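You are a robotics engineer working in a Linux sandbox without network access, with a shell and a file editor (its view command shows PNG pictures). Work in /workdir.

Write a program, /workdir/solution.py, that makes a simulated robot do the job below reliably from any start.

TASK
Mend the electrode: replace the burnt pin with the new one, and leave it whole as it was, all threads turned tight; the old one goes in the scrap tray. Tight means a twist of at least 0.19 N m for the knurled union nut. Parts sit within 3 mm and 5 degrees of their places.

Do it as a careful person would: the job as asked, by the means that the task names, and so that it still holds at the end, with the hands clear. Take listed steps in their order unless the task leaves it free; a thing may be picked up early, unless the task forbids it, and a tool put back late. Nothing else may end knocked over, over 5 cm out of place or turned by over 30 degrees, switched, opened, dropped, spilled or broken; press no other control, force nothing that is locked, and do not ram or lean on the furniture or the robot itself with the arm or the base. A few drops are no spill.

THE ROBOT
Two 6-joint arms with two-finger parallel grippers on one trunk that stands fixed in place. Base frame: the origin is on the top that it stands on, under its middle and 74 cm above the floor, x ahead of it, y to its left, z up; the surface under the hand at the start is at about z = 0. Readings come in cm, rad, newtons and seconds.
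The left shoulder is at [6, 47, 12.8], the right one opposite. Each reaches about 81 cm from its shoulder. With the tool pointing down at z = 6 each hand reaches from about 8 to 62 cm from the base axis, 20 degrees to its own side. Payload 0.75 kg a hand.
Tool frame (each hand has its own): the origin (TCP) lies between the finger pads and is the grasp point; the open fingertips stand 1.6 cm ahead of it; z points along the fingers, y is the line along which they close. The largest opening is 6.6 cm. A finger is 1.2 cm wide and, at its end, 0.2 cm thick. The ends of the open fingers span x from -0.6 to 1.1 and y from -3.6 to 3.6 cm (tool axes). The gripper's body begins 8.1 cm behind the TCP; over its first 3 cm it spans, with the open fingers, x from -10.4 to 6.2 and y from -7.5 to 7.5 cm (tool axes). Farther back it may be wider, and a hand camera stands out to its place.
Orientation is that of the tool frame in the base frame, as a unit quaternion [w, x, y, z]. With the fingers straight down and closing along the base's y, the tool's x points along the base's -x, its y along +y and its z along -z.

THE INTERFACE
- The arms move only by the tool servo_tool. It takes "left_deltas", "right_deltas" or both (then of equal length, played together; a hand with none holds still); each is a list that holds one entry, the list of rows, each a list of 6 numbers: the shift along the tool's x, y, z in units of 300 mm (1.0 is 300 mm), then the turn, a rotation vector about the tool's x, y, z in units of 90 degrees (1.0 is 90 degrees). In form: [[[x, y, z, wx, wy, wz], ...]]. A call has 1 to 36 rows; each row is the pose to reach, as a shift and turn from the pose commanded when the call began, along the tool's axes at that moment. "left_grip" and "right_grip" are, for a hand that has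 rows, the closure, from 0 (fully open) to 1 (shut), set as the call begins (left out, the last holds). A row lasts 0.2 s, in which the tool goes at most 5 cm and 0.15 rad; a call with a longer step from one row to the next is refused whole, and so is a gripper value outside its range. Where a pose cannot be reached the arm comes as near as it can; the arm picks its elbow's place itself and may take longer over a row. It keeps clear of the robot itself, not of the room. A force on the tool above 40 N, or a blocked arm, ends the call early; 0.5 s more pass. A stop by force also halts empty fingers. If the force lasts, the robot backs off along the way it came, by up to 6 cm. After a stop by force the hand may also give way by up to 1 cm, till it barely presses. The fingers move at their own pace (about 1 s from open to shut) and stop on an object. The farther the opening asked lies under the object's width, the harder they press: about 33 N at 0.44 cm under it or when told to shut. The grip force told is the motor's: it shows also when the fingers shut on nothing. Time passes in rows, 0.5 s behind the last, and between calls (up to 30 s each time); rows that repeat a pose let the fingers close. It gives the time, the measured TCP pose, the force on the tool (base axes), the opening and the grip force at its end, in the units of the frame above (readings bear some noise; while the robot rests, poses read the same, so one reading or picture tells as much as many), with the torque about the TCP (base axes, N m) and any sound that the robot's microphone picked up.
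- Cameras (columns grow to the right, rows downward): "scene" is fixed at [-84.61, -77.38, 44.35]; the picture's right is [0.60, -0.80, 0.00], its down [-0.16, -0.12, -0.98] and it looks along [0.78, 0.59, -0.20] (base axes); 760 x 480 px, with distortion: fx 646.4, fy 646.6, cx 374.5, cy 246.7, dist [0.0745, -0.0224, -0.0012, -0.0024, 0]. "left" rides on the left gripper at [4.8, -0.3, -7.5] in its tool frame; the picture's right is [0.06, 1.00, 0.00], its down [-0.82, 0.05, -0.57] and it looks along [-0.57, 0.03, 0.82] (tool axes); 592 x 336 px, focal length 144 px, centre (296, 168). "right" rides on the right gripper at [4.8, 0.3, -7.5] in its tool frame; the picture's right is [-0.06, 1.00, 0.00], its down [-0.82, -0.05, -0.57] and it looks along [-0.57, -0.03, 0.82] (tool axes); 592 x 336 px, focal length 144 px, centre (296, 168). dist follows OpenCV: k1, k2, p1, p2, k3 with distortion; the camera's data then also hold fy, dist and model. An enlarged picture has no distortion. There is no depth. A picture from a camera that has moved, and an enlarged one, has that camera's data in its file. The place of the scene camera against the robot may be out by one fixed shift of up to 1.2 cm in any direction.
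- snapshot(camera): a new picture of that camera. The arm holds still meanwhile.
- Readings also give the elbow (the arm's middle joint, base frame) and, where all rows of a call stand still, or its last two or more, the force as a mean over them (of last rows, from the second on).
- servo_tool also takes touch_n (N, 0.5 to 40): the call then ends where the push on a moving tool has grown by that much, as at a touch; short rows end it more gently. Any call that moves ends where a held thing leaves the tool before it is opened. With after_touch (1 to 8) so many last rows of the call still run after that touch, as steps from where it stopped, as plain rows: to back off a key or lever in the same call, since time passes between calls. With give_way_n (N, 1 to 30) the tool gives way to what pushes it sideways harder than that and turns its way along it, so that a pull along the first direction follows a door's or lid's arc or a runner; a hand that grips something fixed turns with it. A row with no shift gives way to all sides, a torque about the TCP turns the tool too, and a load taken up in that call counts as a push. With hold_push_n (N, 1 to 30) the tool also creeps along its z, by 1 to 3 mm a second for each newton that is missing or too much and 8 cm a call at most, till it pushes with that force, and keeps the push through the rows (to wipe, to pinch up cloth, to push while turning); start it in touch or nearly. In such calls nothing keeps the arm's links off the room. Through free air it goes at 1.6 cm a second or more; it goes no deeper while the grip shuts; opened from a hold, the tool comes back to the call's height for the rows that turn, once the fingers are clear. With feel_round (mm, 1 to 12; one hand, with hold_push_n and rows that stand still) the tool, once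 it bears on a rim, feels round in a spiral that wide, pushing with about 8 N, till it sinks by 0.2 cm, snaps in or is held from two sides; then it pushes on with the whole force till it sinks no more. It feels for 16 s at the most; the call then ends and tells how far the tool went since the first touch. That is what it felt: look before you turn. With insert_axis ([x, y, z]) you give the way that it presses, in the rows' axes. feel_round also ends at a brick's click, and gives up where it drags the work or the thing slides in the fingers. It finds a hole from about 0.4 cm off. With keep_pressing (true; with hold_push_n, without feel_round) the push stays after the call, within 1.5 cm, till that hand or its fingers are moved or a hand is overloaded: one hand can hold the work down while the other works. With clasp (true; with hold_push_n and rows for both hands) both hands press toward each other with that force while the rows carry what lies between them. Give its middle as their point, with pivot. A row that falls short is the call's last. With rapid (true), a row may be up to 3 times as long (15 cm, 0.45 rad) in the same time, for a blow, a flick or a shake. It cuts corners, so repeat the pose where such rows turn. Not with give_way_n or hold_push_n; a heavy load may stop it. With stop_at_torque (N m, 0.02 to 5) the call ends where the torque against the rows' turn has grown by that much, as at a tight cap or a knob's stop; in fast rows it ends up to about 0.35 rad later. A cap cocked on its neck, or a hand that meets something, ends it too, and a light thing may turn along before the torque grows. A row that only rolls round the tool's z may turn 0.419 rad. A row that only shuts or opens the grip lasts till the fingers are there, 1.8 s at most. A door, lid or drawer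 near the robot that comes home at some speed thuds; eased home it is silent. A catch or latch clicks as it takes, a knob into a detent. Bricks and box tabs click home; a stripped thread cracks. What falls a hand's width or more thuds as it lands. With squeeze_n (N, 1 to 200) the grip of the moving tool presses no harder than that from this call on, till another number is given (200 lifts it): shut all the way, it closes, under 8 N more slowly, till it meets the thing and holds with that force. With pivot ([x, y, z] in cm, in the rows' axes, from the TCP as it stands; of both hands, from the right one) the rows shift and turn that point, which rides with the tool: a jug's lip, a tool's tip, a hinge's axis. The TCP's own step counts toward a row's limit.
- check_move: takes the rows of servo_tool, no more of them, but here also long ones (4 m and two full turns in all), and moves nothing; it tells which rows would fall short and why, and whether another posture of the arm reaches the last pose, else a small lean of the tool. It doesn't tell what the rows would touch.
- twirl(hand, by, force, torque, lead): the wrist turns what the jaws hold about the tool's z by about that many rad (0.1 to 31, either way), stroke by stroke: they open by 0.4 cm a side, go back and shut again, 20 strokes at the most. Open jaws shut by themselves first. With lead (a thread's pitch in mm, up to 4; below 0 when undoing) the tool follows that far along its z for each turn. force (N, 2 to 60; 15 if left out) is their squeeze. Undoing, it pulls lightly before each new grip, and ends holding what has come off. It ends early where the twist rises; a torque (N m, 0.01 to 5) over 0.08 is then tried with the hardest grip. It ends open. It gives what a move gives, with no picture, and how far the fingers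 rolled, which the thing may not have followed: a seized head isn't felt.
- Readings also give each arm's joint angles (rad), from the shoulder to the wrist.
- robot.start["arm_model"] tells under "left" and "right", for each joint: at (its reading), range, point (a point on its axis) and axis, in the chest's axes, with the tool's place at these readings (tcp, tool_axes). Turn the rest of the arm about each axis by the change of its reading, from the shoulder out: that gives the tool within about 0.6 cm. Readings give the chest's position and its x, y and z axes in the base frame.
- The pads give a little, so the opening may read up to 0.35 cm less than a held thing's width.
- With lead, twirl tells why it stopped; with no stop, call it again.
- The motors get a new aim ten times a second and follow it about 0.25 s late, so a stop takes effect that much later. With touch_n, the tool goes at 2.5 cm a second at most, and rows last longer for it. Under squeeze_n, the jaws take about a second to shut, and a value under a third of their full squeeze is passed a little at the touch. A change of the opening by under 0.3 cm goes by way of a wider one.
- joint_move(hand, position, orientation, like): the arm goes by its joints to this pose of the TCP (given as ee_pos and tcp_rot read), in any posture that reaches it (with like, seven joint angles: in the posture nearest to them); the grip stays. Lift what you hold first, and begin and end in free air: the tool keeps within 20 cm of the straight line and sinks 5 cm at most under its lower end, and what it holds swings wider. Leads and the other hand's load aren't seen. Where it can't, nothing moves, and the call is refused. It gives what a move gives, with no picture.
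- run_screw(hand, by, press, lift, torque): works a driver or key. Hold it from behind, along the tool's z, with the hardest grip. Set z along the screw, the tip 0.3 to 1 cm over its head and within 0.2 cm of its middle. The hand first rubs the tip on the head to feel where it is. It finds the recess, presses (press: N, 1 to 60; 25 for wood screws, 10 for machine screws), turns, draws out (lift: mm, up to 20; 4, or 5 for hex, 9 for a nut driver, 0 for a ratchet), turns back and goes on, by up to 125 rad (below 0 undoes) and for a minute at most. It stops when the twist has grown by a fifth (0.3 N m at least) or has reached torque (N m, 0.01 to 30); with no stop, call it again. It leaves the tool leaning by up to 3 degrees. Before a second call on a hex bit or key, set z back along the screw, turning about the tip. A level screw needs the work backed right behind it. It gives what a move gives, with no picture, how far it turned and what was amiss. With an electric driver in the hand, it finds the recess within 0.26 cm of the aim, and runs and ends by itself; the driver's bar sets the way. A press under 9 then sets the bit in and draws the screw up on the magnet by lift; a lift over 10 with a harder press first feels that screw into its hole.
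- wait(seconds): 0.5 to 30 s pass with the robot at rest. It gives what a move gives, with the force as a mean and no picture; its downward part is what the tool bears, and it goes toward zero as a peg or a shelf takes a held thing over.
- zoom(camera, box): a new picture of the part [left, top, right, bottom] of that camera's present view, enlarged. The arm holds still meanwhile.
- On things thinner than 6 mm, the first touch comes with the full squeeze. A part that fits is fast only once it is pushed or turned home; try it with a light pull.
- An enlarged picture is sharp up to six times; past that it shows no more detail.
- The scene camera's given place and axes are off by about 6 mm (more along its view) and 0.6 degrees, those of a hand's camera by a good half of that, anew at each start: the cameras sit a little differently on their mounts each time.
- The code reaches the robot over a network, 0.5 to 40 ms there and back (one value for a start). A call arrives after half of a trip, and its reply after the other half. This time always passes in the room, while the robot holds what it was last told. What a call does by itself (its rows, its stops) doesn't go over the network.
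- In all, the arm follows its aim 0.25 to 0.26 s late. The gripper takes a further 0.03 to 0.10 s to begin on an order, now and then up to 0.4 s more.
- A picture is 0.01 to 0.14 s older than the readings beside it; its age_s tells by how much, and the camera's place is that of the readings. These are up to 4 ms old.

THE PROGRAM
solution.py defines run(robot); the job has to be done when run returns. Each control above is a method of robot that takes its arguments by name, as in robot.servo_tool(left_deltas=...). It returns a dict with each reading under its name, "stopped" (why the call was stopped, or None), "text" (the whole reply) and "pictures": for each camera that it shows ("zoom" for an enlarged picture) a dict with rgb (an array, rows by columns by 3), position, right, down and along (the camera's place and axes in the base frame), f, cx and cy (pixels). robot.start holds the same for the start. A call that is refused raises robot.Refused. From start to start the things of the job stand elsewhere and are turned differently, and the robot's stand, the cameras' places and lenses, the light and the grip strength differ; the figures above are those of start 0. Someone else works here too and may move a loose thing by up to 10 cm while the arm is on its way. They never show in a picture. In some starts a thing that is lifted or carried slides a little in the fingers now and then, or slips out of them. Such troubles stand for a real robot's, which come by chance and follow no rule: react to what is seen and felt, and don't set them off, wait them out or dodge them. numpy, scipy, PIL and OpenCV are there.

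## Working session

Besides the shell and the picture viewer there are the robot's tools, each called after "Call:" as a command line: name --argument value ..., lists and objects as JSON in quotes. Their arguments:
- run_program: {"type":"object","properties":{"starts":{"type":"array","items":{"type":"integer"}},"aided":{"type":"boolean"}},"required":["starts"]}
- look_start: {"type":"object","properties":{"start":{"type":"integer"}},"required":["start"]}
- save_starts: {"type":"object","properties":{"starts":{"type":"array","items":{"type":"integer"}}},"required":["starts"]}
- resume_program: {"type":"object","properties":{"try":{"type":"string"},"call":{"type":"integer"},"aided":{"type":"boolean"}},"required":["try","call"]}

Start 0 reads:
time: 0.0
left_ee_pos: [30.04, 47.13, 32.46]
left_tcp_rot: [-0.007, -0.001, 1.0, -0.001]
left_wrist_force: [-0.1, 0.2, -0.3]
left_torque: [-0.01, 0.0, -0.03]
left_grip_width: 6.6
left_finger_force: 0.0
left_joint angles: [-0.007, -0.333, 0.0, 1.588, 0.002, 1.902, -0.005]
left_elbow: [1.81, 47.02, 43.11]
right_ee_pos: [30.0, -33.17, 33.67]
right_tcp_rot: [-0.006, 0.0, 1.0, -0.004]
right_wrist_force: [0.3, -0.4, 0.5]
right_torque: [0.01, 0.01, 0.02]
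right_grip_width: 6.6
right_finger_force: 0.0
right_joint angles: [0.522, -0.202, 0.0, 1.424, 0.0, 1.936, 0.52]
right_elbow: [5.81, -47.08, 43.41]
chest position: [0.0, 0.0, 12.81]
chest axes: [[1.0, 0.0, 0.0], [0.0, 1.0, 0.0], [0.0, 0.0, 1.0]]
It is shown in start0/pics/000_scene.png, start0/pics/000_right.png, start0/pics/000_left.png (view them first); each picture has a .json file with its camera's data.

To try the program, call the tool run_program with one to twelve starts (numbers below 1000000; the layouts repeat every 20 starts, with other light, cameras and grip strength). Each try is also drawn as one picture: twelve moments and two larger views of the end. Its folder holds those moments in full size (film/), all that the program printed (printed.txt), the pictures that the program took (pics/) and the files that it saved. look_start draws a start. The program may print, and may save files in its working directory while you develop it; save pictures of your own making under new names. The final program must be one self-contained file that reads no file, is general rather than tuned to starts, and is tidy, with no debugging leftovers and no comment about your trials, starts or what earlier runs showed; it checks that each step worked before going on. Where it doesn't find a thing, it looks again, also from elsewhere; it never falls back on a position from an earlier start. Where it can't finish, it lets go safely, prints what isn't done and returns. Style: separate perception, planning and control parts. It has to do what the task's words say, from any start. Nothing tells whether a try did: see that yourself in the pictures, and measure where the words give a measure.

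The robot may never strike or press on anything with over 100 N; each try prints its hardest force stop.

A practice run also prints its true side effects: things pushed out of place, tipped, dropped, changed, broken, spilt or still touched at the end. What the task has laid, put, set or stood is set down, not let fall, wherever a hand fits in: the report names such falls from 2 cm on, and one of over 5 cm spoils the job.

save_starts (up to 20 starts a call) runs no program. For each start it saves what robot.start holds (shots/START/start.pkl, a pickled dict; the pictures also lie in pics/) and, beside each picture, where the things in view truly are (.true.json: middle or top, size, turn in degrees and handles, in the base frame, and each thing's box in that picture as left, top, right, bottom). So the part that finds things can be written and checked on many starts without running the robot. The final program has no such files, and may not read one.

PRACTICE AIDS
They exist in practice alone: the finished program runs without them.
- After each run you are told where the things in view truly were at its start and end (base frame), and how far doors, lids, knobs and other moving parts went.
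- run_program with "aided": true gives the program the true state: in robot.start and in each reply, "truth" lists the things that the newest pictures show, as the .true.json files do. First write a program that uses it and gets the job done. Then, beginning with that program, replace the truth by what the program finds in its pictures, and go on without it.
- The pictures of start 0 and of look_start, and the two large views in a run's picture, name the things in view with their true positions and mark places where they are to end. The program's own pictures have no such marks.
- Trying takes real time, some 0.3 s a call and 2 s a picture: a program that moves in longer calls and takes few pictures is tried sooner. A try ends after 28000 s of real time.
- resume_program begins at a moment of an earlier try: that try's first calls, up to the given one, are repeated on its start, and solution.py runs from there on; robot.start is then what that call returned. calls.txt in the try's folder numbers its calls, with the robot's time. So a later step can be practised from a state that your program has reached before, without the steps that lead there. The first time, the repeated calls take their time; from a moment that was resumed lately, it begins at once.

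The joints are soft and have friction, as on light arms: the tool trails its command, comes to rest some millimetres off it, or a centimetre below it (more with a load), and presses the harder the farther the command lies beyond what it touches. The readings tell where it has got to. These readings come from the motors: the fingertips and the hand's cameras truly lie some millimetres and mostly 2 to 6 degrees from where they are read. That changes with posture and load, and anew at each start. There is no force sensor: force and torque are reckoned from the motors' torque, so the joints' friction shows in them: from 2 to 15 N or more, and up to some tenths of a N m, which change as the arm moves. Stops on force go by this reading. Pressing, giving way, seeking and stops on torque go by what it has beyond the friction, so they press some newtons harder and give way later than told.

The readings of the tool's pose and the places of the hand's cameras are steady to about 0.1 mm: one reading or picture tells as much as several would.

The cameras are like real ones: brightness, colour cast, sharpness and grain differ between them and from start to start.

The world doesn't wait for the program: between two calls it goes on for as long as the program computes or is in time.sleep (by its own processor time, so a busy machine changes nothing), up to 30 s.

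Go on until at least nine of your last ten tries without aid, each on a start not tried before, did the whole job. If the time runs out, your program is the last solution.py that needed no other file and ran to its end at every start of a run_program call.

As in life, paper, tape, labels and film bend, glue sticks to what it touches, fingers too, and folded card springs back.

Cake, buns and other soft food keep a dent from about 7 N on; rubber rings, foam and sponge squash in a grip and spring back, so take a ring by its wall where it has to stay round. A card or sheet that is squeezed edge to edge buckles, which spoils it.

```bash
cd /workdir && ls -laR . | head -50 && cat start0/pics/*.json && nproc && python3 -c "import cv2, numpy, scipy; print(cv2.__version__, numpy.__version__, scipy.__version__)"
```

```text
.:
total 16
drwxr-xr-x  4 agent agent 4096 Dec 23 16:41 .
drwxr-xr-x 22 root  root  4096 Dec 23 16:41 ..
drwxr-xr-x  2 agent agent 4096 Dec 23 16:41 pics
drwxr-xr-x  3 agent agent 4096 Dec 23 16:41 start0

./pics:
total 8
drwxr-xr-x 2 agent agent 4096 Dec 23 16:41 .
drwxr-xr-x 4 agent agent 4096 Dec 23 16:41 ..

./start0:
total 12
drwxr-xr-x 3 agent agent 4096 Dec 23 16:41 .
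drwxr-xr-x 4 agent agent 4096 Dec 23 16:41 ..
drwxr-xr-x 2 agent agent 4096 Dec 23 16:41 pics

./start0/pics:
total 964
drwxr-xr-x 2 agent agent   4096 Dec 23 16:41 .
drwxr-xr-x 3 agent agent   4096 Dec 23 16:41 ..
-rw-r--r-- 1 agent agent    195 Jan  1  1970 000_left.json
-rw-r--r-- 1 agent agent 255322 Jan  1  1970 000_left.png
-rw-r--r-- 1 agent agent    198 Jan  1  1970 000_right.json
-rw-r--r-- 1 agent agent 280216 Jan  1  1970 000_right.png
-rw-r--r-- 1 agent agent    275 Jan  1  1970 000_scene.json
-rw-r--r-- 1 agent agent 421909 Jan  1  1970 000_scene.png
{"position": [25.32, 46.8, 40.02], "right": [-0.0605, 0.9982, -0.0029], "down": [0.8252, 0.0517, 0.5624], "along": [0.5615, 0.0316, -0.8268], "f": 143.5, "cx": 296.0, "cy": 168.0, "age_s": 0.123}{"position": [25.29, -32.81, 41.16], "right": [0.0598, 0.9981, -0.0109], "down": [0.8246, -0.0432, 0.5642], "along": [0.5627, -0.0427, -0.8256], "f": 143.5, "cx": 296.0, "cy": 168.0, "age_s": 0.106}{"position": [-84.61, -77.38, 44.35], "right": [0.6018, -0.7987, 0.0], "down": [-0.1588, -0.1197, -0.98], "along": [0.7827, 0.5897, -0.1989], "f": 646.4, "cx": 374.5, "cy": 246.7, "fy": 646.6, "dist": [0.0745, -0.0224, -0.0012, -0.0024, 0], "model": "radial", "age_s": 0.116}2
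4.12.0 2.3.5 1.16.1
```

View /workdir/start0/pics/000_scene.png

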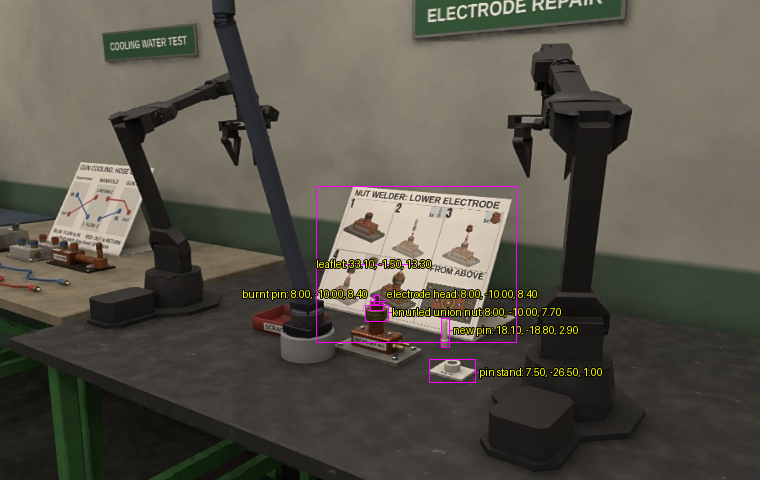

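View /workdir/start0/pics/000_right.png

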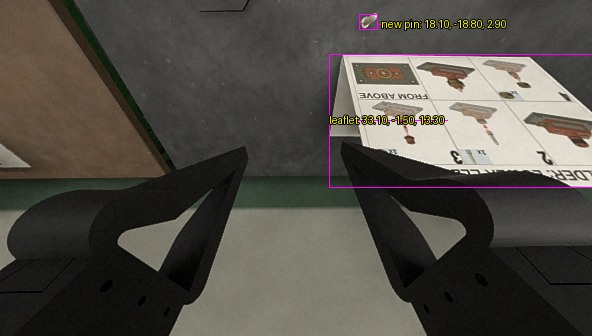

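View /workdir/start0/pics/000_left.png

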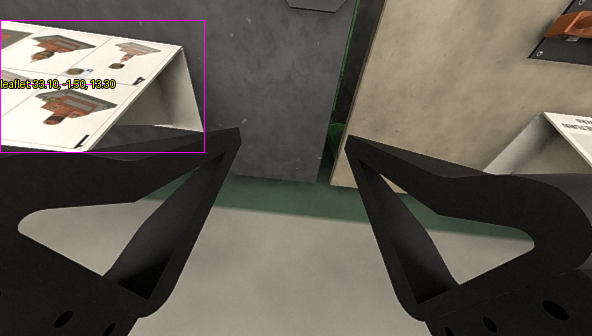

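Call:
save_starts --starts '[0,1,2,3,4,5,6,7,8,9,10,11,12,13,14,15,16,17,18,19]'

```text
shots/0: start.pkl, pics/000_scene.true.json, pics/000_right.true.json, pics/000_left.true.json
shots/1: start.pkl, pics/000_scene.true.json, pics/000_right.true.json, pics/000_left.true.json
shots/2: start.pkl, pics/000_scene.true.json, pics/000_right.true.json, pics/000_left.true.json
shots/3: start.pkl, pics/000_scene.true.json, pics/000_right.true.json, pics/000_left.true.json
shots/4: start.pkl, pics/000_scene.true.json, pics/000_right.true.json, pics/000_left.true.json
shots/5: start.pkl, pics/000_scene.true.json, pics/000_right.true.json, pics/000_left.true.json
shots/6: start.pkl, pics/000_scene.true.json, pics/000_right.true.json, pics/000_left.true.json
shots/7: start.pkl, pics/000_scene.true.json, pics/000_right.true.json, pics/000_left.true.json
shots/8: start.pkl, pics/000_scene.true.json, pics/000_right.true.json, pics/000_left.true.json
shots/9: start.pkl, pics/000_scene.true.json, pics/000_right.true.json, pics/000_left.true.json
shots/10: start.pkl, pics/000_scene.true.json, pics/000_right.true.json, pics/000_left.true.json
shots/11: start.pkl, pics/000_scene.true.json, pics/000_right.true.json, pics/000_left.true.json
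shots/12: start.pkl, pics/000_scene.true.json, pics/000_right.true.json, pics/000_left.true.json
shots/13: start.pkl, pics/000_scene.true.json, pics/000_right.true.json, pics/000_left.true.json
shots/14: start.pkl, pics/000_scene.true.json, pics/000_right.true.json, pics/000_left.true.json
shots/15: start.pkl, pics/000_scene.true.json, pics/000_right.true.json, pics/000_left.true.json
shots/16: start.pkl, pics/000_scene.true.json, pics/000_right.true.json, pics/000_left.true.json
shots/17: start.pkl, pics/000_scene.true.json, pics/000_right.true.json, pics/000_left.true.json
shots/18: start.pkl, pics/000_scene.true.json, pics/000_right.true.json, pics/000_left.true.json
shots/19: start.pkl, pics/000_scene.true.json, pics/000_right.true.json, pics/000_left.true.json
```

```bash
cd /workdir && cat > solution.py <<'EOF'
import numpy as np
def run(robot):
    s = robot.start
    print({k: v for k, v in s.items() if k not in ('pictures',)})
    for box in ([310,180,520,345],[330,185,425,255],[380,195,470,265],[430,200,520,270],[315,245,400,320],[365,255,445,325],[410,262,500,335],[330,285,430,370],[410,305,490,390],[240,290,340,370]):
        r = robot.zoom(camera='scene', box=box)
        print(r['text'], r['pictures']['zoom']['rgb'].shape, {k:v for k,v in r['pictures']['zoom'].items() if k!='rgb'})
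EOF
```

```text
(no output)
```

Call:
run_program --starts '[0]' --aided true

```text
start 0: the program ran to its end; ended at 0 s after 10 calls; force stops 0; side effects: none; picture: runs/002_start0/film.png
truly, at the start (base frame, cm): new pin middle [18.1, -18.8, 2.9], turned -79.0 degrees; electrode head middle [8.0, -10.0, 8.4], turned -90.0 degrees; knurled union nut middle [8.0, -10.0, 7.7], turned -90.0 degrees; burnt pin middle [8.0, -10.0, 8.4], turned -90.0 degrees; pin stand middle [7.5, -26.5, 1.0], turned -90.0 degrees; leaflet middle [33.1, -1.5, 13.3], turned -91.0 degrees
truly, at the end (base frame, cm): new pin middle [18.1, -18.8, 2.9], turned -79.0 degrees; electrode head middle [8.0, -10.0, 8.4], turned -90.0 degrees; knurled union nut middle [8.0, -10.0, 7.7], turned -90.0 degrees; burnt pin middle [8.0, -10.0, 8.4], turned -90.0 degrees; pin stand middle [7.5, -26.5, 1.0], turned -90.0 degrees; leaflet middle [33.1, -1.5, 13.3], turned -91.0 degrees
n': array([-0.1588, -0.1197, -0.98  ]), 'along': array([ 0.7827,  0.5897, -0.1989]), 'f': 4429.6, 'cx': 359.2, 'cy': 421.9, 'age_s': 0.1}
6.85 times; it has an f, cx and cy of its own (479, 760, 3) {'position': array([-84.61, -77.38,  44.35]), 'right': array([ 0.6018, -0.7987,  0.    ]), 'down': array([-0.1588, -0.1197, -0.98  ]), 'along': array([ 0.7827,  0.5897, -0.1989]), 'f': 4429.6, 'cx': 34.2, 'cy': 353.7, 'age_s': 0.11}
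6.84 times; it has an f, cx and cy of its own (479, 760, 3) {'position': array([-84.61, -77.38,  44.35]), 'right': array([ 0.6018, -0.7987,  0.    ]), 'down': array([-0.1588, -0.1197, -0.98  ]), 'along': array([ 0.7827,  0.5897, -0.1989]), 'f': 4424.4, 'cx': -306.7, 'cy': 319.2, 'age_s': 0.106}
6.39 times; it has an f, cx and cy of its own (479, 760, 3) {'position': array([-84.61, -77.38,  44.35]), 'right': array([ 0.6018, -0.7987,  0.    ]), 'down': array([-0.1588, -0.1197, -0.98  ]), 'along': array([ 0.7827,  0.5897, -0.1989]), 'f': 4130.8, 'cx': 488.3, 'cy': 10.8, 'age_s': 0.116}
6.85 times; it has an f, cx and cy of its own (479, 760, 3) {'position': array([-84.61, -77.38,  44.35]), 'right': array([ 0.6018, -0.7987,  0.    ]), 'down': array([-0.1588, -0.1197, -0.98  ]), 'along': array([ 0.7827,  0.5897, -0.1989]), 'f': 4429.6, 'cx': 170.9, 'cy': -57.1, 'age_s': 0.113}
6.58 times; it has an f, cx and cy of its own (479, 760, 3) {'position': array([-84.61, -77.38,  44.35]), 'right': array([ 0.6018, -0.7987,  0.    ]), 'down': array([-0.1588, -0.1197, -0.98  ]), 'along': array([ 0.7827,  0.5897, -0.1989]), 'f': 4251.1, 'cx': -149.0, 'cy': -100.9, 'age_s': 0.123}
5.65 times; it has an f, cx and cy of its own (479, 760, 3) {'position': array([-84.61, -77.38,  44.35]), 'right': array([ 0.6018, -0.7987,  0.    ]), 'down': array([-0.1588, -0.1197, -0.98  ]), 'along': array([ 0.7827,  0.5897, -0.1989]), 'f': 3653.7, 'cx': 348.8, 'cy': -216.3, 'age_s': 0.11}
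5.66 times; it has an f, cx and cy of its own (479, 760, 3) {'position': array([-84.61, -77.38,  44.35]), 'right': array([ 0.6018, -0.7987,  0.    ]), 'down': array([-0.1588, -0.1197, -0.98  ]), 'along': array([ 0.7827,  0.5897, -0.1989]), 'f': 3657.3, 'cx': -46.7, 'cy': -329.6, 'age_s': 0.096}
6.00 times; it has an f, cx and cy of its own (479, 760, 3) {'position': array([-84.61, -77.38,  44.35]), 'right': array([ 0.6018, -0.7987,  0.    ]), 'down': array([-0.1588, -0.1197, -0.98  ]), 'along': array([ 0.7827,  0.5897, -0.1989]), 'f': 3877.7, 'cx': 884.4, 'cy': -258.9, 'age_s': 0.106}
```

```bash
cd /workdir && ls -R runs/002_start0 | head -70; head -c 5000 runs/002_start0/printed.txt; cat shots/0/pics/000_scene.true.json
```

```text
runs/002_start0:
calls.txt
film
film.png
pics
printed.txt
solution.py

runs/002_start0/film:
00_0s.png
01_0s.png
02_0s.png
03_0s.png
04_0s.png
05_0s.png
06_0s.png
07_0s.png
08_0s.png
09_0s.png
10_0s.png
11_0s.png

runs/002_start0/pics:
000_left.json
000_left.png
000_right.json
000_right.png
000_scene.json
000_scene.png
001_zoom.json
001_zoom.png
002_zoom.json
002_zoom.png
003_zoom.json
003_zoom.png
004_zoom.json
004_zoom.png
005_zoom.json
005_zoom.png
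006_zoom.json
006_zoom.png
007_zoom.json
007_zoom.png
008_zoom.json
008_zoom.png
009_zoom.json
009_zoom.png
010_zoom.json
010_zoom.png
{'stopped': None, 'text': 'time: 0.0\nleft_ee_pos: [30.04, 47.13, 32.46]\nleft_tcp_rot: [-0.007, -0.001, 1.0, -0.001]\nleft_wrist_force: [-0.1, 0.2, -0.3]\nleft_torque: [-0.01, 0.0, -0.03]\nleft_grip_width: 6.6\nleft_finger_force: 0.0\nleft_joint angles: [-0.007, -0.333, 0.0, 1.588, 0.002, 1.902, -0.005]\nleft_elbow: [1.81, 47.02, 43.11]\nright_ee_pos: [30.0, -33.17, 33.67]\nright_tcp_rot: [-0.006, 0.0, 1.0, -0.004]\nright_wrist_force: [0.3, -0.4, 0.5]\nright_torque: [0.01, 0.01, 0.02]\nright_grip_width: 6.6\nright_finger_force: 0.0\nright_joint angles: [0.522, -0.202, 0.0, 1.424, 0.0, 1.936, 0.52]\nright_elbow: [5.81, -47.08, 43.41]\nchest position: [0.0, 0.0, 12.81]\nchest axes: [[1.0, 0.0, 0.0], [0.0, 1.0, 0.0], [0.0, 0.0, 1.0]]', 'time': 0.0, 'left_ee_pos': [30.04, 47.13, 32.46], 'left_tcp_rot': [-0.007, -0.001, 1.0, -0.001], 'left_wrist_force': [-0.1, 0.2, -0.3], 'left_torque': [-0.01, 0.0, -0.03], 'left_grip_width': 6.6, 'left_finger_force': 0.0, 'left_joint angles': [-0.007, -0.333, 0.0, 1.588, 0.002, 1.902, -0.005], 'left_elbow': [1.81, 47.02, 43.11], 'right_ee_pos': [30.0, -33.17, 33.67], 'right_tcp_rot': [-0.006, 0.0, 1.0, -0.004], 'right_wrist_force': [0.3, -0.4, 0.5], 'right_torque': [0.01, 0.01, 0.02], 'right_grip_width': 6.6, 'right_finger_force': 0.0, 'right_joint angles': [0.522, -0.202, 0.0, 1.424, 0.0, 1.936, 0.52], 'right_elbow': [5.81, -47.08, 43.41], 'chest position': [0.0, 0.0, 12.81], 'chest axes': [[1.0, 0.0, 0.0], [0.0, 1.0, 0.0], [0.0, 0.0, 1.0]], 'truth': [{'name': 'new pin', 'centre': [18.1, -18.8, 2.9], 'size': [1.6, 1.6, 5.7], 'yaw': -79.0, 'tilt': 0, 'foot_top_z': [0.0, 5.7]}, {'name': 'electrode head', 'centre':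 [8.0, -10.0, 8.4], 'size': [3.0, 2.9, 2.7], 'yaw': -90.0, 'tilt': 0, 'foot_top_z': [7.0, 9.7]}, {'name': 'knurled union nut', 'centre': [8.0, -10.0, 7.7], 'size': [4.2, 4.2, 1.9], 'yaw': -90.0, 'tilt': 0, 'foot_top_z': [6.7, 8.6]}, {'name': 'burnt pin', 'centre': [8.0, -10.0, 8.4], 'size': [1.6, 1.6, 5.7], 'yaw': -90.0, 'tilt': 0, 'foot_top_z': [5.5, 11.2]}, {'name': 'pin stand', 'centre': [7.5, -26.5, 1.0], 'size': [6.4, 5.0, 2.0], 'yaw': -90.0, 'tilt': 0, 'foot_top_z': [0.0, 2.0]}, {'name': 'leaflet', 'centre': [33.1, -1.5, 13.3], 'size': [42.0, 19.3, 26.5], 'yaw': -91.0, 'tilt': 0, 'foot_top_z': [0.0, 26.5]}], 'arm_model': {'left': {'at': [-0.00663, -0.33353, 0.0, 1.58825, 0.00227, 1.90189, -0.00524], 'range': [[-3.05433, 3.05433], [-1.81514, 1.22173], [0.0, 0.0], [0.03491, 3.10669], [-3.05433, 3.05433], [-1.8326, 2.19911], [-3.05433, 3.05433]], 'point': [[6.0, 47.0, -4.8], [6.0, 47.0, 0.0], [6.0, 47.0, 0.0], [1.81, 46.97, 30.3], [20.82, 47.1, 36.52], [30.32, 47.16, 39.63], [30.16, 47.14, 29.15]], 'axis': [[0.0, 0.0, -1.0], [-0.0067, 1.0, 0.0], [0.0, 0.0, 0.0], [-0.0067, 1.0, 0.0], [-0.9504, -0.0064, -0.3108], [-0.006, 1.0, -0.0021], [0.015, 0.0022, 0.9999]], 'slides': [False, False, False, False, False, False, False], 'tcp': [30.03, 47.12, 19.65], 'tool_axes': [[-0.9999, -0.0016, 0.0142], [-0.0016, 1.0, -0.0022], [-0.0142, -0.0022, -0.9999]]}, 'right': {'at': [0.5222, -0.20193, 0.0, 1.42419, -0.00035, 1.93557, 0.52063], 'range': [[-3.05433, 3.05433], [-1.81514, 1.22173], [0.0, 0.0], [0.03491, 3.10669], [-3.05433, 3.05433], [-1.8326, 2.19911], [-3.05433, 3.05433]], 'point': [[6.0, -47.0, -4.8], [6.0, -47.0, 0.0], [6.0, -47.0, 0.0], [5.84, -47.09, 30.59], [22.13, -37.71, 37.42], [30.28, -33.03, 40.83], [30.13, -33.11, 30.36]], 'axis': [[0.0, 0.0, 1.0], [-0.4988, 0.8667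, 0.0], [0.0, 0.0, 0.0], [-0.4988, 0.8667, 0.0], [0.8146, 0.4688, 0.3415], [-0.4987, 0.8668, -0.0003], [-0.0138, -0.0084, -0.9999]], 'slides': [False, False, False, False, False, False, False], 'tcp': [30.01, -33.19, 20.86], 'tool_axes': [[-0.9999, -0.0007, 0.013], [-0.0008, 1.0, -0.0083], [-0.013, -0.0084, -0.9999]]}}}
2.91 times; it has an f, cx and cy of its own (479, 760, 3) {'position': array([-84.61, -77.38,  44.35]), 'right': array([ 0.6018, -0.7987,  0.    ]), 'down': array([-0.1588, -0.1197, -0.98  ]), 'along': array([ 0.7827,  0.5897, -0.1989]), 'f': 1879.3, 'cx': 262.5, 'cy': 193.7, 'age_s': 0.113}
6.85 times; it has an f, cx and cy of its own (479, 760, 3) {'position': array([-84.61, -77.38,  44.35]), 'right': array([ 0.6018, -0.7987,  0.    ]), 'down': array([-0.1588, -0.1197, -0.98  ]), 'along': array([ 0.7827,  0.5897, -0.1989]), 'f': 4429.6, 'cx': 359.2, 'cy': 421.9, 'age_s': 0.1}
6.85 times; it has an f, cx and cy of its own (479, 760, 3) {'position': array([-84.61, -77.38,  44.35]), 'right': array([ 0.6018, -0.7987,  0.    ]), 'down': array([-0.1588, -0.1197, -0.98  ]), 'along': array([ 0.7827,  0.5897, -0.1989]), 'f': 4429.6, 'cx': 34.2, 'cy': 353.7, 'age_s': 0.11}
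6.84 times; it has an f, cx and cy of its own (479, 760, 3) {'position': array([-84.61, -77.38,  44.35]), 'right': array([ 0.6018, -0.7987,  0.    ]), 'down': array([-0.1588, -0.1197, -0.98  ]), 'along': array([ 0.7827,  0.5897, -0.1989]), 'f': 4424.4, 'cx': -306.7, 'cy': 319.2, 'age_s': 0.106}
6.39 times; it has an f, cx {"time_s": 0.0, "things": [{"name": "new pin", "centre": [18.1, -18.8, 2.9], "size": [1.6, 1.6, 5.7], "yaw": -79.0, "tilt": 0, "foot_top_z": [0.0, 5.7], "box": [441, 318, 449, 347]}, {"name": "electrode head", "centre": [8.0, -10.0, 8.4], "size": [3.0, 2.9, 2.7], "yaw": -90.0, "tilt": 0, "foot_top_z": [7.0, 9.7], "box": [370, 301, 383, 310]}, {"name": "knurled union nut", "centre": [8.0, -10.0, 7.7], "size": [4.2, 4.2, 1.9], "yaw": -90.0, "tilt": 0, "foot_top_z": [6.7, 8.6], "box": [365, 305, 388, 321]}, {"name": "burnt pin", "centre": [8.0, -10.0, 8.4], "size": [1.6, 1.6, 5.7], "yaw": -90.0, "tilt": 0, "foot_top_z": [5.5, 11.2], "box": [374, 295, 379, 304]}, {"name": "pin stand", "centre": [7.5, -26.5, 1.0], "size": [6.4, 5.0, 2.0], "yaw": -90.0, "tilt": 0, "foot_top_z": [0.0, 2.0], "box": [429, 359, 475, 382]}, {"name": "leaflet", "centre": [33.1, -1.5, 13.3], "size": [42.0, 19.3, 26.5], "yaw": -91.0, "tilt": 0, "foot_top_z": [0.0, 26.5], "box": [316, 186, 516, 342]}]}
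```

View /workdir/runs/002_start0/pics/001_zoom.png

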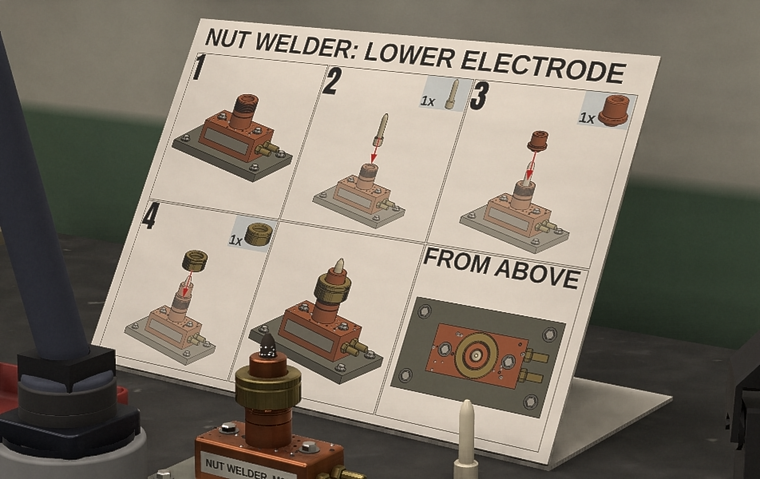

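View /workdir/runs/002_start0/pics/003_zoom.png

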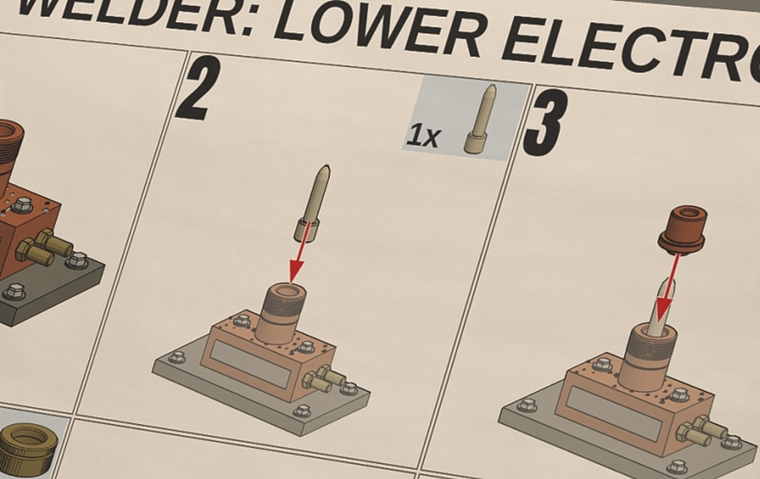

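View /workdir/runs/002_start0/pics/004_zoom.png

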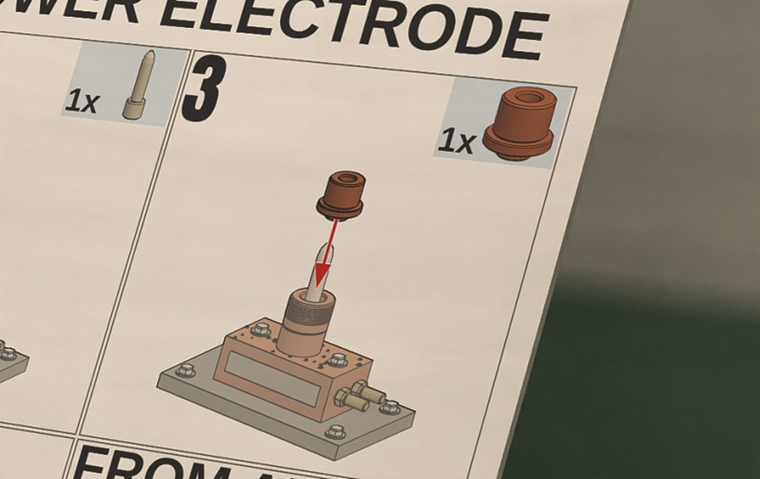

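View /workdir/runs/002_start0/pics/005_zoom.png

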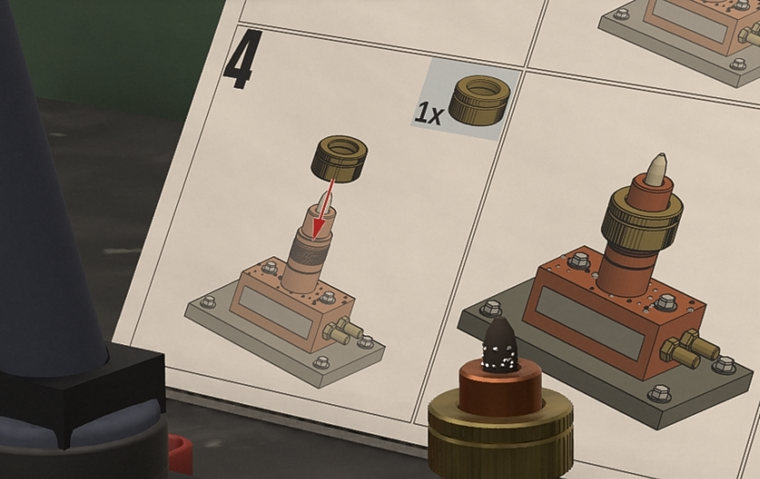

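View /workdir/runs/002_start0/pics/008_zoom.png

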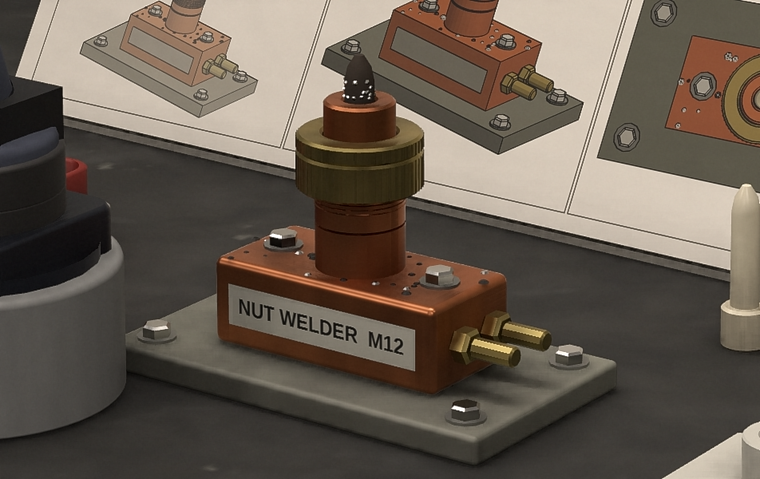

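View /workdir/runs/002_start0/pics/009_zoom.png

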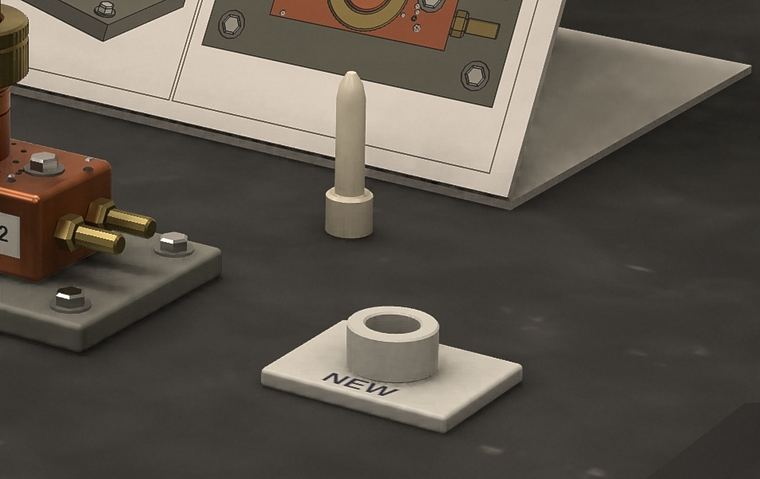

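```bash
cd /workdir && python3 - <<'EOF'
import pickle, json, numpy as np
from PIL import Image
for s in range(20):
    d = pickle.load(open(f'shots/{s}/start.pkl','rb'))
    things={}
    for c in ('scene','right','left'):
        for t in json.load(open(f'shots/{s}/pics/000_{c}.true.json'))['things']:
            things[t['name']]=t
    print(s, 'L',d['left_ee_pos'],'R',d['right_ee_pos'], 'cam', d['pictures']['scene']['position'], d['pictures']['scene']['f'], d['pictures']['right']['f'], d['chest position'])
    for n,t in things.items(): print('    ',n,t['centre'],t['size'],t['yaw'],t['tilt'],t['foot_top_z'])
ims=[Image.open(f'shots/{s}/pics/000_scene.png') for s in range(20)]
for k in range(0,20,4):
    M=Image.new('RGB',(1520,960))
    for i in range(4): M.paste(ims[k+i],((i%2)*760,(i//2)*480))
    M.save(f'pics/scenes{k}.png')
EOF
```

```text
0 L [30.04, 47.13, 32.46] R [30.0, -33.17, 33.67] cam [-84.61 -77.38  44.35] 646.4 143.5 [0.0, 0.0, 12.81]
     new pin [18.1, -18.8, 2.9] [1.6, 1.6, 5.7] -79.0 0 [0.0, 5.7]
     electrode head [8.0, -10.0, 8.4] [3.0, 2.9, 2.7] -90.0 0 [7.0, 9.7]
     knurled union nut [8.0, -10.0, 7.7] [4.2, 4.2, 1.9] -90.0 0 [6.7, 8.6]
     burnt pin [8.0, -10.0, 8.4] [1.6, 1.6, 5.7] -90.0 0 [5.5, 11.2]
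     pin stand [7.5, -26.5, 1.0] [6.4, 5.0, 2.0] -90.0 0 [0.0, 2.0]
     leaflet [33.1, -1.5, 13.3] [42.0, 19.3, 26.5] -91.0 0 [0.0, 26.5]
1 L [34.59, 7.25, 25.83] R [30.99, -28.11, 26.07] cam [-39.81  52.    37.89] 605.0 143.5 [0.01, -0.01, 12.81]
     new pin [22.1, -18.8, 2.9] [1.6, 1.6, 5.7] 74.0 0 [0.0, 5.7]
     electrode head [13.0, -5.0, 8.4] [3.0, 2.9, 2.7] -90.0 0 [7.0, 9.7]
     knurled union nut [13.0, -5.0, 7.7] [4.2, 4.2, 1.9] -90.0 0 [6.7, 8.6]
     burnt pin [13.0, -5.0, 8.4] [1.6, 1.6, 5.7] -90.0 0 [5.5, 11.2]
     scrap tray [13.5, 17.5, 1.5] [13.0, 10.0, 3.0] -87.0 0 [0.0, 3.0]
     leaflet [45.1, 1.0, 13.3] [42.0, 19.3, 26.5] -92.0 0 [0.0, 26.5]
     pin stand [12.5, -21.5, 1.0] [6.4, 5.0, 2.0] -90.0 0 [0.0, 2.0]
2 L [28.68, 2.71, 25.85] R [31.87, -35.96, 30.81] cam [-18.35  61.51  46.46] 572.2 143.5 [0.01, 0.0, 12.81]
     new pin [22.8, -8.3, 2.9] [1.6, 1.6, 5.7] 165.0 0 [0.0, 5.7]
     electrode head [13.0, -10.0, 8.4] [3.0, 2.9, 2.7] -90.0 0 [7.0, 9.7]
     knurled union nut [13.0, -10.0, 7.7] [4.2, 4.2, 1.9] -90.0 0 [6.7, 8.6]
     burnt pin [13.0, -10.0, 8.4] [1.6, 1.6, 5.7] -90.0 0 [5.5, 11.2]
     scrap tray [13.5, 12.5, 1.5] [13.0, 10.0, 3.0] -87.0 0 [0.0, 3.0]
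     leaflet [40.8, -8.4, 13.3] [42.0, 19.3, 26.5] -91.0 0 [0.0, 26.5]
     pin stand [12.5, -26.5, 1.0] [6.4, 5.0, 2.0] -90.0 0 [0.0, 2.0]
3 L [39.61, 47.13, 28.71] R [35.87, -40.28, 29.48] cam [-51.98 -65.64  41.56] 646.4 143.5 [-0.0, 0.01, 12.79]
     new pin [8.2, -33.5, 2.9] [1.6, 1.6, 5.7] -41.0 0 [0.0, 5.7]
     electrode head [8.0, -10.0, 8.4] [3.0, 2.9, 2.7] -90.0 0 [7.0, 9.7]
     knurled union nut [8.0, -10.0, 7.7] [4.2, 4.2, 1.9] -90.0 0 [6.7, 8.6]
     burnt pin [8.0, -10.0, 8.4] [1.6, 1.6, 5.7] -90.0 0 [5.5, 11.2]
     pin stand [7.5, -26.5, 1.0] [6.4, 5.0, 2.0] -90.0 0 [0.0, 2.0]
4 L [30.02, 47.06, 32.43] R [23.32, -34.81, 37.28] cam [  1.19 -84.05  47.55] 627.0 143.5 [-0.01, 0.01, 12.8]
     electrode head [13.0, -10.0, 8.4] [3.0, 2.9, 2.7] -90.0 0 [7.0, 9.7]
     knurled union nut [13.0, -10.0, 7.7] [4.2, 4.2, 1.9] -90.0 0 [6.7, 8.6]
     burnt pin [13.0, -10.0, 8.4] [1.6, 1.6, 5.7] -90.0 0 [5.5, 11.2]Traceback (most recent call last):
  File "<stdin>", line 10, in <module>
KeyError: 'centre'
```

```bash
cd /workdir && python3 - <<'EOF'
import pickle, json, numpy as np
from PIL import Image
for s in range(20):
    d = pickle.load(open(f'shots/{s}/start.pkl','rb'))
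    things={}
    for c in ('scene','right','left'):
        for t in json.load(open(f'shots/{s}/pics/000_{c}.true.json'))['things']:
            things[t['name']]=t
    print(s, 'L',d['left_ee_pos'],'R',d['right_ee_pos'], 'cam', d['pictures']['scene']['position'], d['pictures']['scene']['f'], d['pictures']['scene']['rgb'].shape, d['left_tcp_rot'], d['right_tcp_rot'])
    for n,t in things.items():
        if n in ('electrode head','burnt pin'): continue
        print('    ',n,*[v for k,v in t.items() if k not in('name','box','foot_top_z','tilt')])
ims=[Image.open(f'shots/{s}/pics/000_scene.png') for s in range(20)]
for k in range(0,20,4):
    M=Image.new('RGB',(1520,960))
    for i in range(4): M.paste(ims[k+i],((i%2)*760,(i//2)*480))
    M.save(f'pics/scenes{k}.png')
EOF
```

```text
0 L [30.04, 47.13, 32.46] R [30.0, -33.17, 33.67] cam [-84.61 -77.38  44.35] 646.4 (480, 760, 3) [-0.007, -0.001, 1.0, -0.001] [-0.006, 0.0, 1.0, -0.004]
     new pin [18.1, -18.8, 2.9] [1.6, 1.6, 5.7] -79.0
     knurled union nut [8.0, -10.0, 7.7] [4.2, 4.2, 1.9] -90.0
     pin stand [7.5, -26.5, 1.0] [6.4, 5.0, 2.0] -90.0
     leaflet [33.1, -1.5, 13.3] [42.0, 19.3, 26.5] -91.0
1 L [34.59, 7.25, 25.83] R [30.99, -28.11, 26.07] cam [-39.81  52.    37.89] 605.0 (480, 760, 3) [-0.007, 0.003, 1.0, 0.01] [-0.008, -0.001, 1.0, -0.005]
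     new pin [22.1, -18.8, 2.9] [1.6, 1.6, 5.7] 74.0
     knurled union nut [13.0, -5.0, 7.7] [4.2, 4.2, 1.9] -90.0
     scrap tray [13.5, 17.5, 1.5] [13.0, 10.0, 3.0] -87.0
     leaflet [45.1, 1.0, 13.3] [42.0, 19.3, 26.5] -92.0
     pin stand [12.5, -21.5, 1.0] [6.4, 5.0, 2.0] -90.0
2 L [28.68, 2.71, 25.85] R [31.87, -35.96, 30.81] cam [-18.35  61.51  46.46] 572.2 (480, 760, 3) [-0.005, 0.003, 1.0, 0.01] [-0.007, -0.001, 1.0, -0.003]
     new pin [22.8, -8.3, 2.9] [1.6, 1.6, 5.7] 165.0
     knurled union nut [13.0, -10.0, 7.7] [4.2, 4.2, 1.9] -90.0
     scrap tray [13.5, 12.5, 1.5] [13.0, 10.0, 3.0] -87.0
     leaflet [40.8, -8.4, 13.3] [42.0, 19.3, 26.5] -91.0
     pin stand [12.5, -26.5, 1.0] [6.4, 5.0, 2.0] -90.0
3 L [39.61, 47.13, 28.71] R [35.87, -40.28, 29.48] cam [-51.98 -65.64  41.56] 646.4 (480, 760, 3) [-0.01, 0.001, 1.0, -0.001] [-0.008, 0.004, 1.0, 0.0]
     new pin [8.2, -33.5, 2.9] [1.6, 1.6, 5.7] -41.0
     knurled union nut [8.0, -10.0, 7.7] [4.2, 4.2, 1.9] -90.0
     pin stand [7.5, -26.5, 1.0] [6.4, 5.0, 2.0] -90.0
4 L [30.02, 47.06, 32.43] R [23.32, -34.81, 37.28] cam [  1.19 -84.05  47.55] 627.0 (480, 760, 3) [-0.008, 0.002, 1.0, 0.001] [-0.005, 0.0, 1.0, -0.004]
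     knurled union nut [13.0, -10.0, 7.7] [4.2, 4.2, 1.9] -90.0
     scrap tray [13.5, 12.5, 0.4] [12.4, 9.4] -87.0
     pin stand [12.5, -26.5, 1.0] [6.4, 5.0, 2.0] -90.0
     leaflet [44.4, -7.1, 13.3] [42.0, 19.3, 26.5] -69.0
5 L [39.56, 47.15, 25.43] R [30.68, -34.62, 26.13] cam [-66.81 -44.8   46.42] 646.4 (480, 760, 3) [-0.01, 0.0, 1.0, -0.001] [-0.009, -0.001, 1.0, -0.004]
     new pin [1.6, -22.3, 2.9] [1.6, 1.6, 5.7] -176.0
     knurled union nut [8.0, -10.0, 7.7] [4.2, 4.2, 1.9] -90.0
     scrap tray [8.5, 12.5, 0.4] [12.4, 9.4] -87.0
     leaflet [38.1, -13.9, 13.3] [42.0, 19.3, 26.5] -107.0
     pin stand [7.5, -26.5, 1.0] [6.4, 5.0, 2.0] -90.0
6 L [39.57, 46.83, 28.7] R [35.44, -44.67, 29.47] cam [-66.59  93.54  67.58] 646.4 (480, 760, 3) [-0.01, 0.0, 1.0, 0.001] [-0.009, -0.001, 1.0, -0.001]
     new pin [21.6, -22.5, 2.9] [1.6, 1.6, 5.7] -117.0
     knurled union nut [13.0, -10.0, 7.7] [4.2, 4.2, 1.9] -90.0
     scrap tray [13.5, 12.5, 0.4] [12.4, 9.4] -87.0
     leaflet [40.9, -10.6, 13.3] [42.0, 19.3, 26.5] -84.0
     pin stand [12.5, -26.5, 1.0] [6.4, 5.0, 2.0] -90.0
7 L [32.36, 13.98, 25.93] R [32.2, -14.36, 25.94] cam [-36.07  59.25  37.53] 580.2 (480, 760, 3) [-0.008, 0.004, 1.0, 0.008] [-0.007, -0.004, 1.0, -0.008]
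     new pin [17.3, -19.6, 2.9] [1.6, 1.6, 5.7] 48.0
     knurled union nut [13.0, 0.0, 7.7] [4.2, 4.2, 1.9] -90.0
     scrap tray [13.5, 22.5, 1.5] [13.0, 10.0, 3.0] -87.0
     leaflet [38.2, -2.5, 13.3] [42.0, 19.3, 26.5] -71.0
     pin stand [12.5, -16.5, 1.0] [6.4, 5.0, 2.0] -90.0
8 L [28.41, 5.13, 25.85] R [34.38, -23.77, 26.03] cam [-43.29 -52.64  30.99] 646.4 (480, 760, 3) [-0.005, 0.004, 1.0, 0.01] [-0.008, -0.002, 1.0, -0.007]
     new pin [11.5, -4.1, 2.9] [1.6, 1.6, 5.7] 36.0
     knurled union nut [23.0, -10.0, 7.7] [4.2, 4.2, 1.9] -90.0
     scrap tray [23.5, 12.5, 1.5] [13.0, 10.0, 3.0] -87.0
     leaflet [48.9, -14.7, 13.3] [42.0, 19.3, 26.5] -105.0
     pin stand [22.5, -26.5, 1.0] [6.4, 5.0, 2.0] -90.0
9 L [39.58, 46.83, 25.52] R [31.56, -27.5, 26.08] cam [-29.99 -63.8   38.26] 646.4 (480, 760, 3) [-0.01, 0.0, 1.0, 0.001] [-0.007, -0.001, 1.0, -0.006]
     new pin [7.5, -16.7, 2.9] [1.6, 1.6, 5.7] -116.0
     knurled union nut [23.0, -10.0, 7.7] [4.2, 4.2, 1.9] -90.0
     scrap tray [23.5, 12.5, 0.4] [12.4, 9.4] -87.0
     pin stand [22.5, -26.5, 1.0] [6.4, 5.0, 2.0] -90.0
     leaflet [56.0, -1.8, 13.3] [42.0, 19.3, 26.5] -91.0
10 L [28.54, 3.98, 25.86] R [33.31, -25.34, 26.11] cam [-48.67 -39.59  32.66] 646.4 (480, 760, 3) [-0.005, 0.004, 1.0, 0.01] [-0.007, -0.004, 1.0, -0.005]
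     new pin [24.4, -2.3, 2.9] [1.6, 1.6, 5.7] -67.0
     knurled union nut [18.0, -10.0, 7.7] [4.2, 4.2, 1.9] -90.0
     scrap tray [18.5, 12.5, 1.5] [13.0, 10.0, 3.0] -87.0
     leaflet [44.2, -3.2, 13.3] [42.0, 19.3, 26.5] -105.0
     pin stand [17.5, -26.5, 1.0] [6.4, 5.0, 2.0] -90.0
11 L [33.1, 12.52, 25.96] R [26.49, -11.42, 30.08] cam [-39.71  59.07  41.47] 616.2 (480, 760, 3) [-0.006, 0.003, 1.0, 0.009] [-0.005, -0.004, 1.0, -0.008]
     new pin [17.1, -23.5, 2.9] [1.6, 1.6, 5.7] -100.0
     knurled union nut [13.0, 0.0, 7.7] [4.2, 4.2, 1.9] -90.0
     scrap tray [13.5, 22.5, 1.5] [13.0, 10.0, 3.0] -87.0
     leaflet [38.1, 12.8, 13.3] [42.0, 19.3, 26.5] -95.0
     pin stand [12.5, -16.5, 1.0] [6.4, 5.0, 2.0] -90.0
12 L [32.25, 14.46, 25.92] R [31.19, -16.59, 26.02] cam [-18.06 -76.27  47.15] 646.4 (480, 760, 3) [-0.006, 0.002, 1.0, 0.009] [-0.006, -0.003, 1.0, -0.008]
     new pin [8.0, -26.1, 2.9] [1.6, 1.6, 5.7] 164.0
     knurled union nut [23.0, 0.0, 7.7] [4.2, 4.2, 1.9] -90.0
     scrap tray [23.5, 22.5, 1.5] [13.0, 10.0, 3.0] -87.0
     leaflet [47.7, -12.4, 13.3] [42.0, 19.3, 26.5] -82.0
     pin stand [22.5, -16.5, 1.0] [6.4, 5.0, 2.0] -90.0
13 L [39.64, 47.07, 29.95] R [31.62, -46.51, 30.65] cam [-42.06 -81.99  50.61] 646.4 (480, 760, 3) [-0.009, -0.003, 1.0, 0.001] [-0.009, 0.004, 1.0, 0.002]
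     new pin [0.5, -21.2, 2.9] [1.6, 1.6, 5.7] 60.0
     knurled union nut [13.0, -10.0, 7.7] [4.2, 4.2, 1.9] -90.0
     scrap tray [13.5, 12.5, 0.4] [12.4, 9.4] -87.0
     leaflet [44.1, -16.2, 13.3] [42.0, 19.3, 26.5] -80.0
     pin stand [12.5, -26.5, 1.0] [6.4, 5.0, 2.0] -90.0
14 L [26.99, 32.04, 34.59] R [30.03, -46.98, 32.4] cam [-45.57  52.07  54.21] 646.4 (480, 760, 3) [-0.007, 0.001, 1.0, 0.005] [-0.008, 0.002, 1.0, 0.0]
     new pin [6.1, 8.6, 2.9] [1.6, 1.6, 5.7] 3.0
     knurled union nut [13.0, 0.0, 7.7] [4.2, 4.2, 1.9] -90.0
     scrap tray [13.5, 22.5, 1.5] [13.0, 10.0, 3.0] -87.0
15 L [29.99, 46.97, 32.35] R [26.38, -32.55, 35.39] cam [-24.33 -66.91  49.47] 646.4 (480, 760, 3) [-0.009, 0.003, 1.0, 0.001] [-0.007, -0.001, 1.0, -0.005]
     new pin [22.8, -15.7, 2.9] [1.6, 1.6, 5.7] -69.0
     knurled union nut [13.0, -10.0, 7.7] [4.2, 4.2, 1.9] -90.0
     scrap tray [13.5, 12.5, 0.4] [12.4, 9.4] -87.0
     pin stand [12.5, -26.5, 1.0] [6.4, 5.0, 2.0] -90.0
     leaflet [45.8, -6.7, 13.3] [42.0, 19.3, 26.5] -100.0
16 L [27.46, 9.06, 29.89] R [31.91, -15.09, 25.97] cam [-49.66 -74.54  63.48] 646.4 (480, 760, 3) [-0.005, 0.003, 1.0, 0.009] [-0.006, -0.004, 1.0, -0.007]
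     new pin [16.7, -21.4, 2.9] [1.6, 1.6, 5.7] -110.0
     knurled union nut [23.0, 0.0, 7.7] [4.2, 4.2, 1.9] -90.0
     scrap tray [23.5, 22.5, 1.5] [13.0, 10.0, 3.0] -87.0
     pin stand [22.5, -16.5, 1.0] [6.4, 5.0, 2.0] -90.0
     leaflet [46.8, 2.0, 13.3] [42.0, 19.3, 26.5] -98.0
17 L [30.03, 46.97, 32.44] R [30.93, -35.06, 34.11] cam [ 21.35 -92.17  32.73] 646.4 (480, 760, 3) [-0.008, 0.001, 1.0, 0.001] [-0.008, -0.001, 1.0, -0.004]
     new pin [21.6, -35.2, 2.9] [1.6, 1.6, 5.7] -66.0
     knurled union nut [23.0, -10.0, 7.7] [4.2, 4.2, 1.9] -90.0
     scrap tray [23.5, 12.5, 0.4] [12.4, 9.4] -87.0
     pin stand [22.5, -26.5, 1.0] [6.4, 5.0, 2.0] -90.0
     leaflet [48.4, -11.4, 13.3] [42.0, 19.3, 26.5] -69.0
18 L [28.65, 3.45, 25.84] R [31.67, -27.39, 31.92] cam [-35.53  52.3   48.19] 609.5 (480, 760, 3) [-0.005, 0.004, 1.0, 0.01] [-0.007, -0.002, 1.0, -0.006]
     new pin [19.6, -0.1, 2.9] [1.6, 1.6, 5.7] -140.0
     knurled union nut [13.0, -10.0, 7.7] [4.2, 4.2, 1.9] -90.0
     scrap tray [13.5, 12.5, 1.5] [13.0, 10.0, 3.0] -87.0
     leaflet [44.3, -14.1, 13.3] [42.0, 19.3, 26.5] -92.0
     pin stand [12.5, -26.5, 1.0] [6.4, 5.0, 2.0] -90.0
19 L [34.75, 6.47, 25.8] R [34.27, -23.91, 26.02] cam [-20.87  67.39  50.32] 645.4 (480, 760, 3) [-0.007, 0.003, 1.0, 0.01] [-0.008, -0.002, 1.0, -0.007]
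     new pin [12.6, -20.3, 2.9] [1.6, 1.6, 5.7] -71.0
     knurled union nut [28.0, -5.0, 7.7] [4.2, 4.2, 1.9] -90.0
     scrap tray [28.5, 17.5, 1.5] [13.0, 10.0, 3.0] -87.0
     pin stand [27.5, -21.5, 1.0] [6.4, 5.0, 2.0] -90.0
     leaflet [52.3, -14.3, 13.3] [42.0, 19.3, 26.5] -85.0
```

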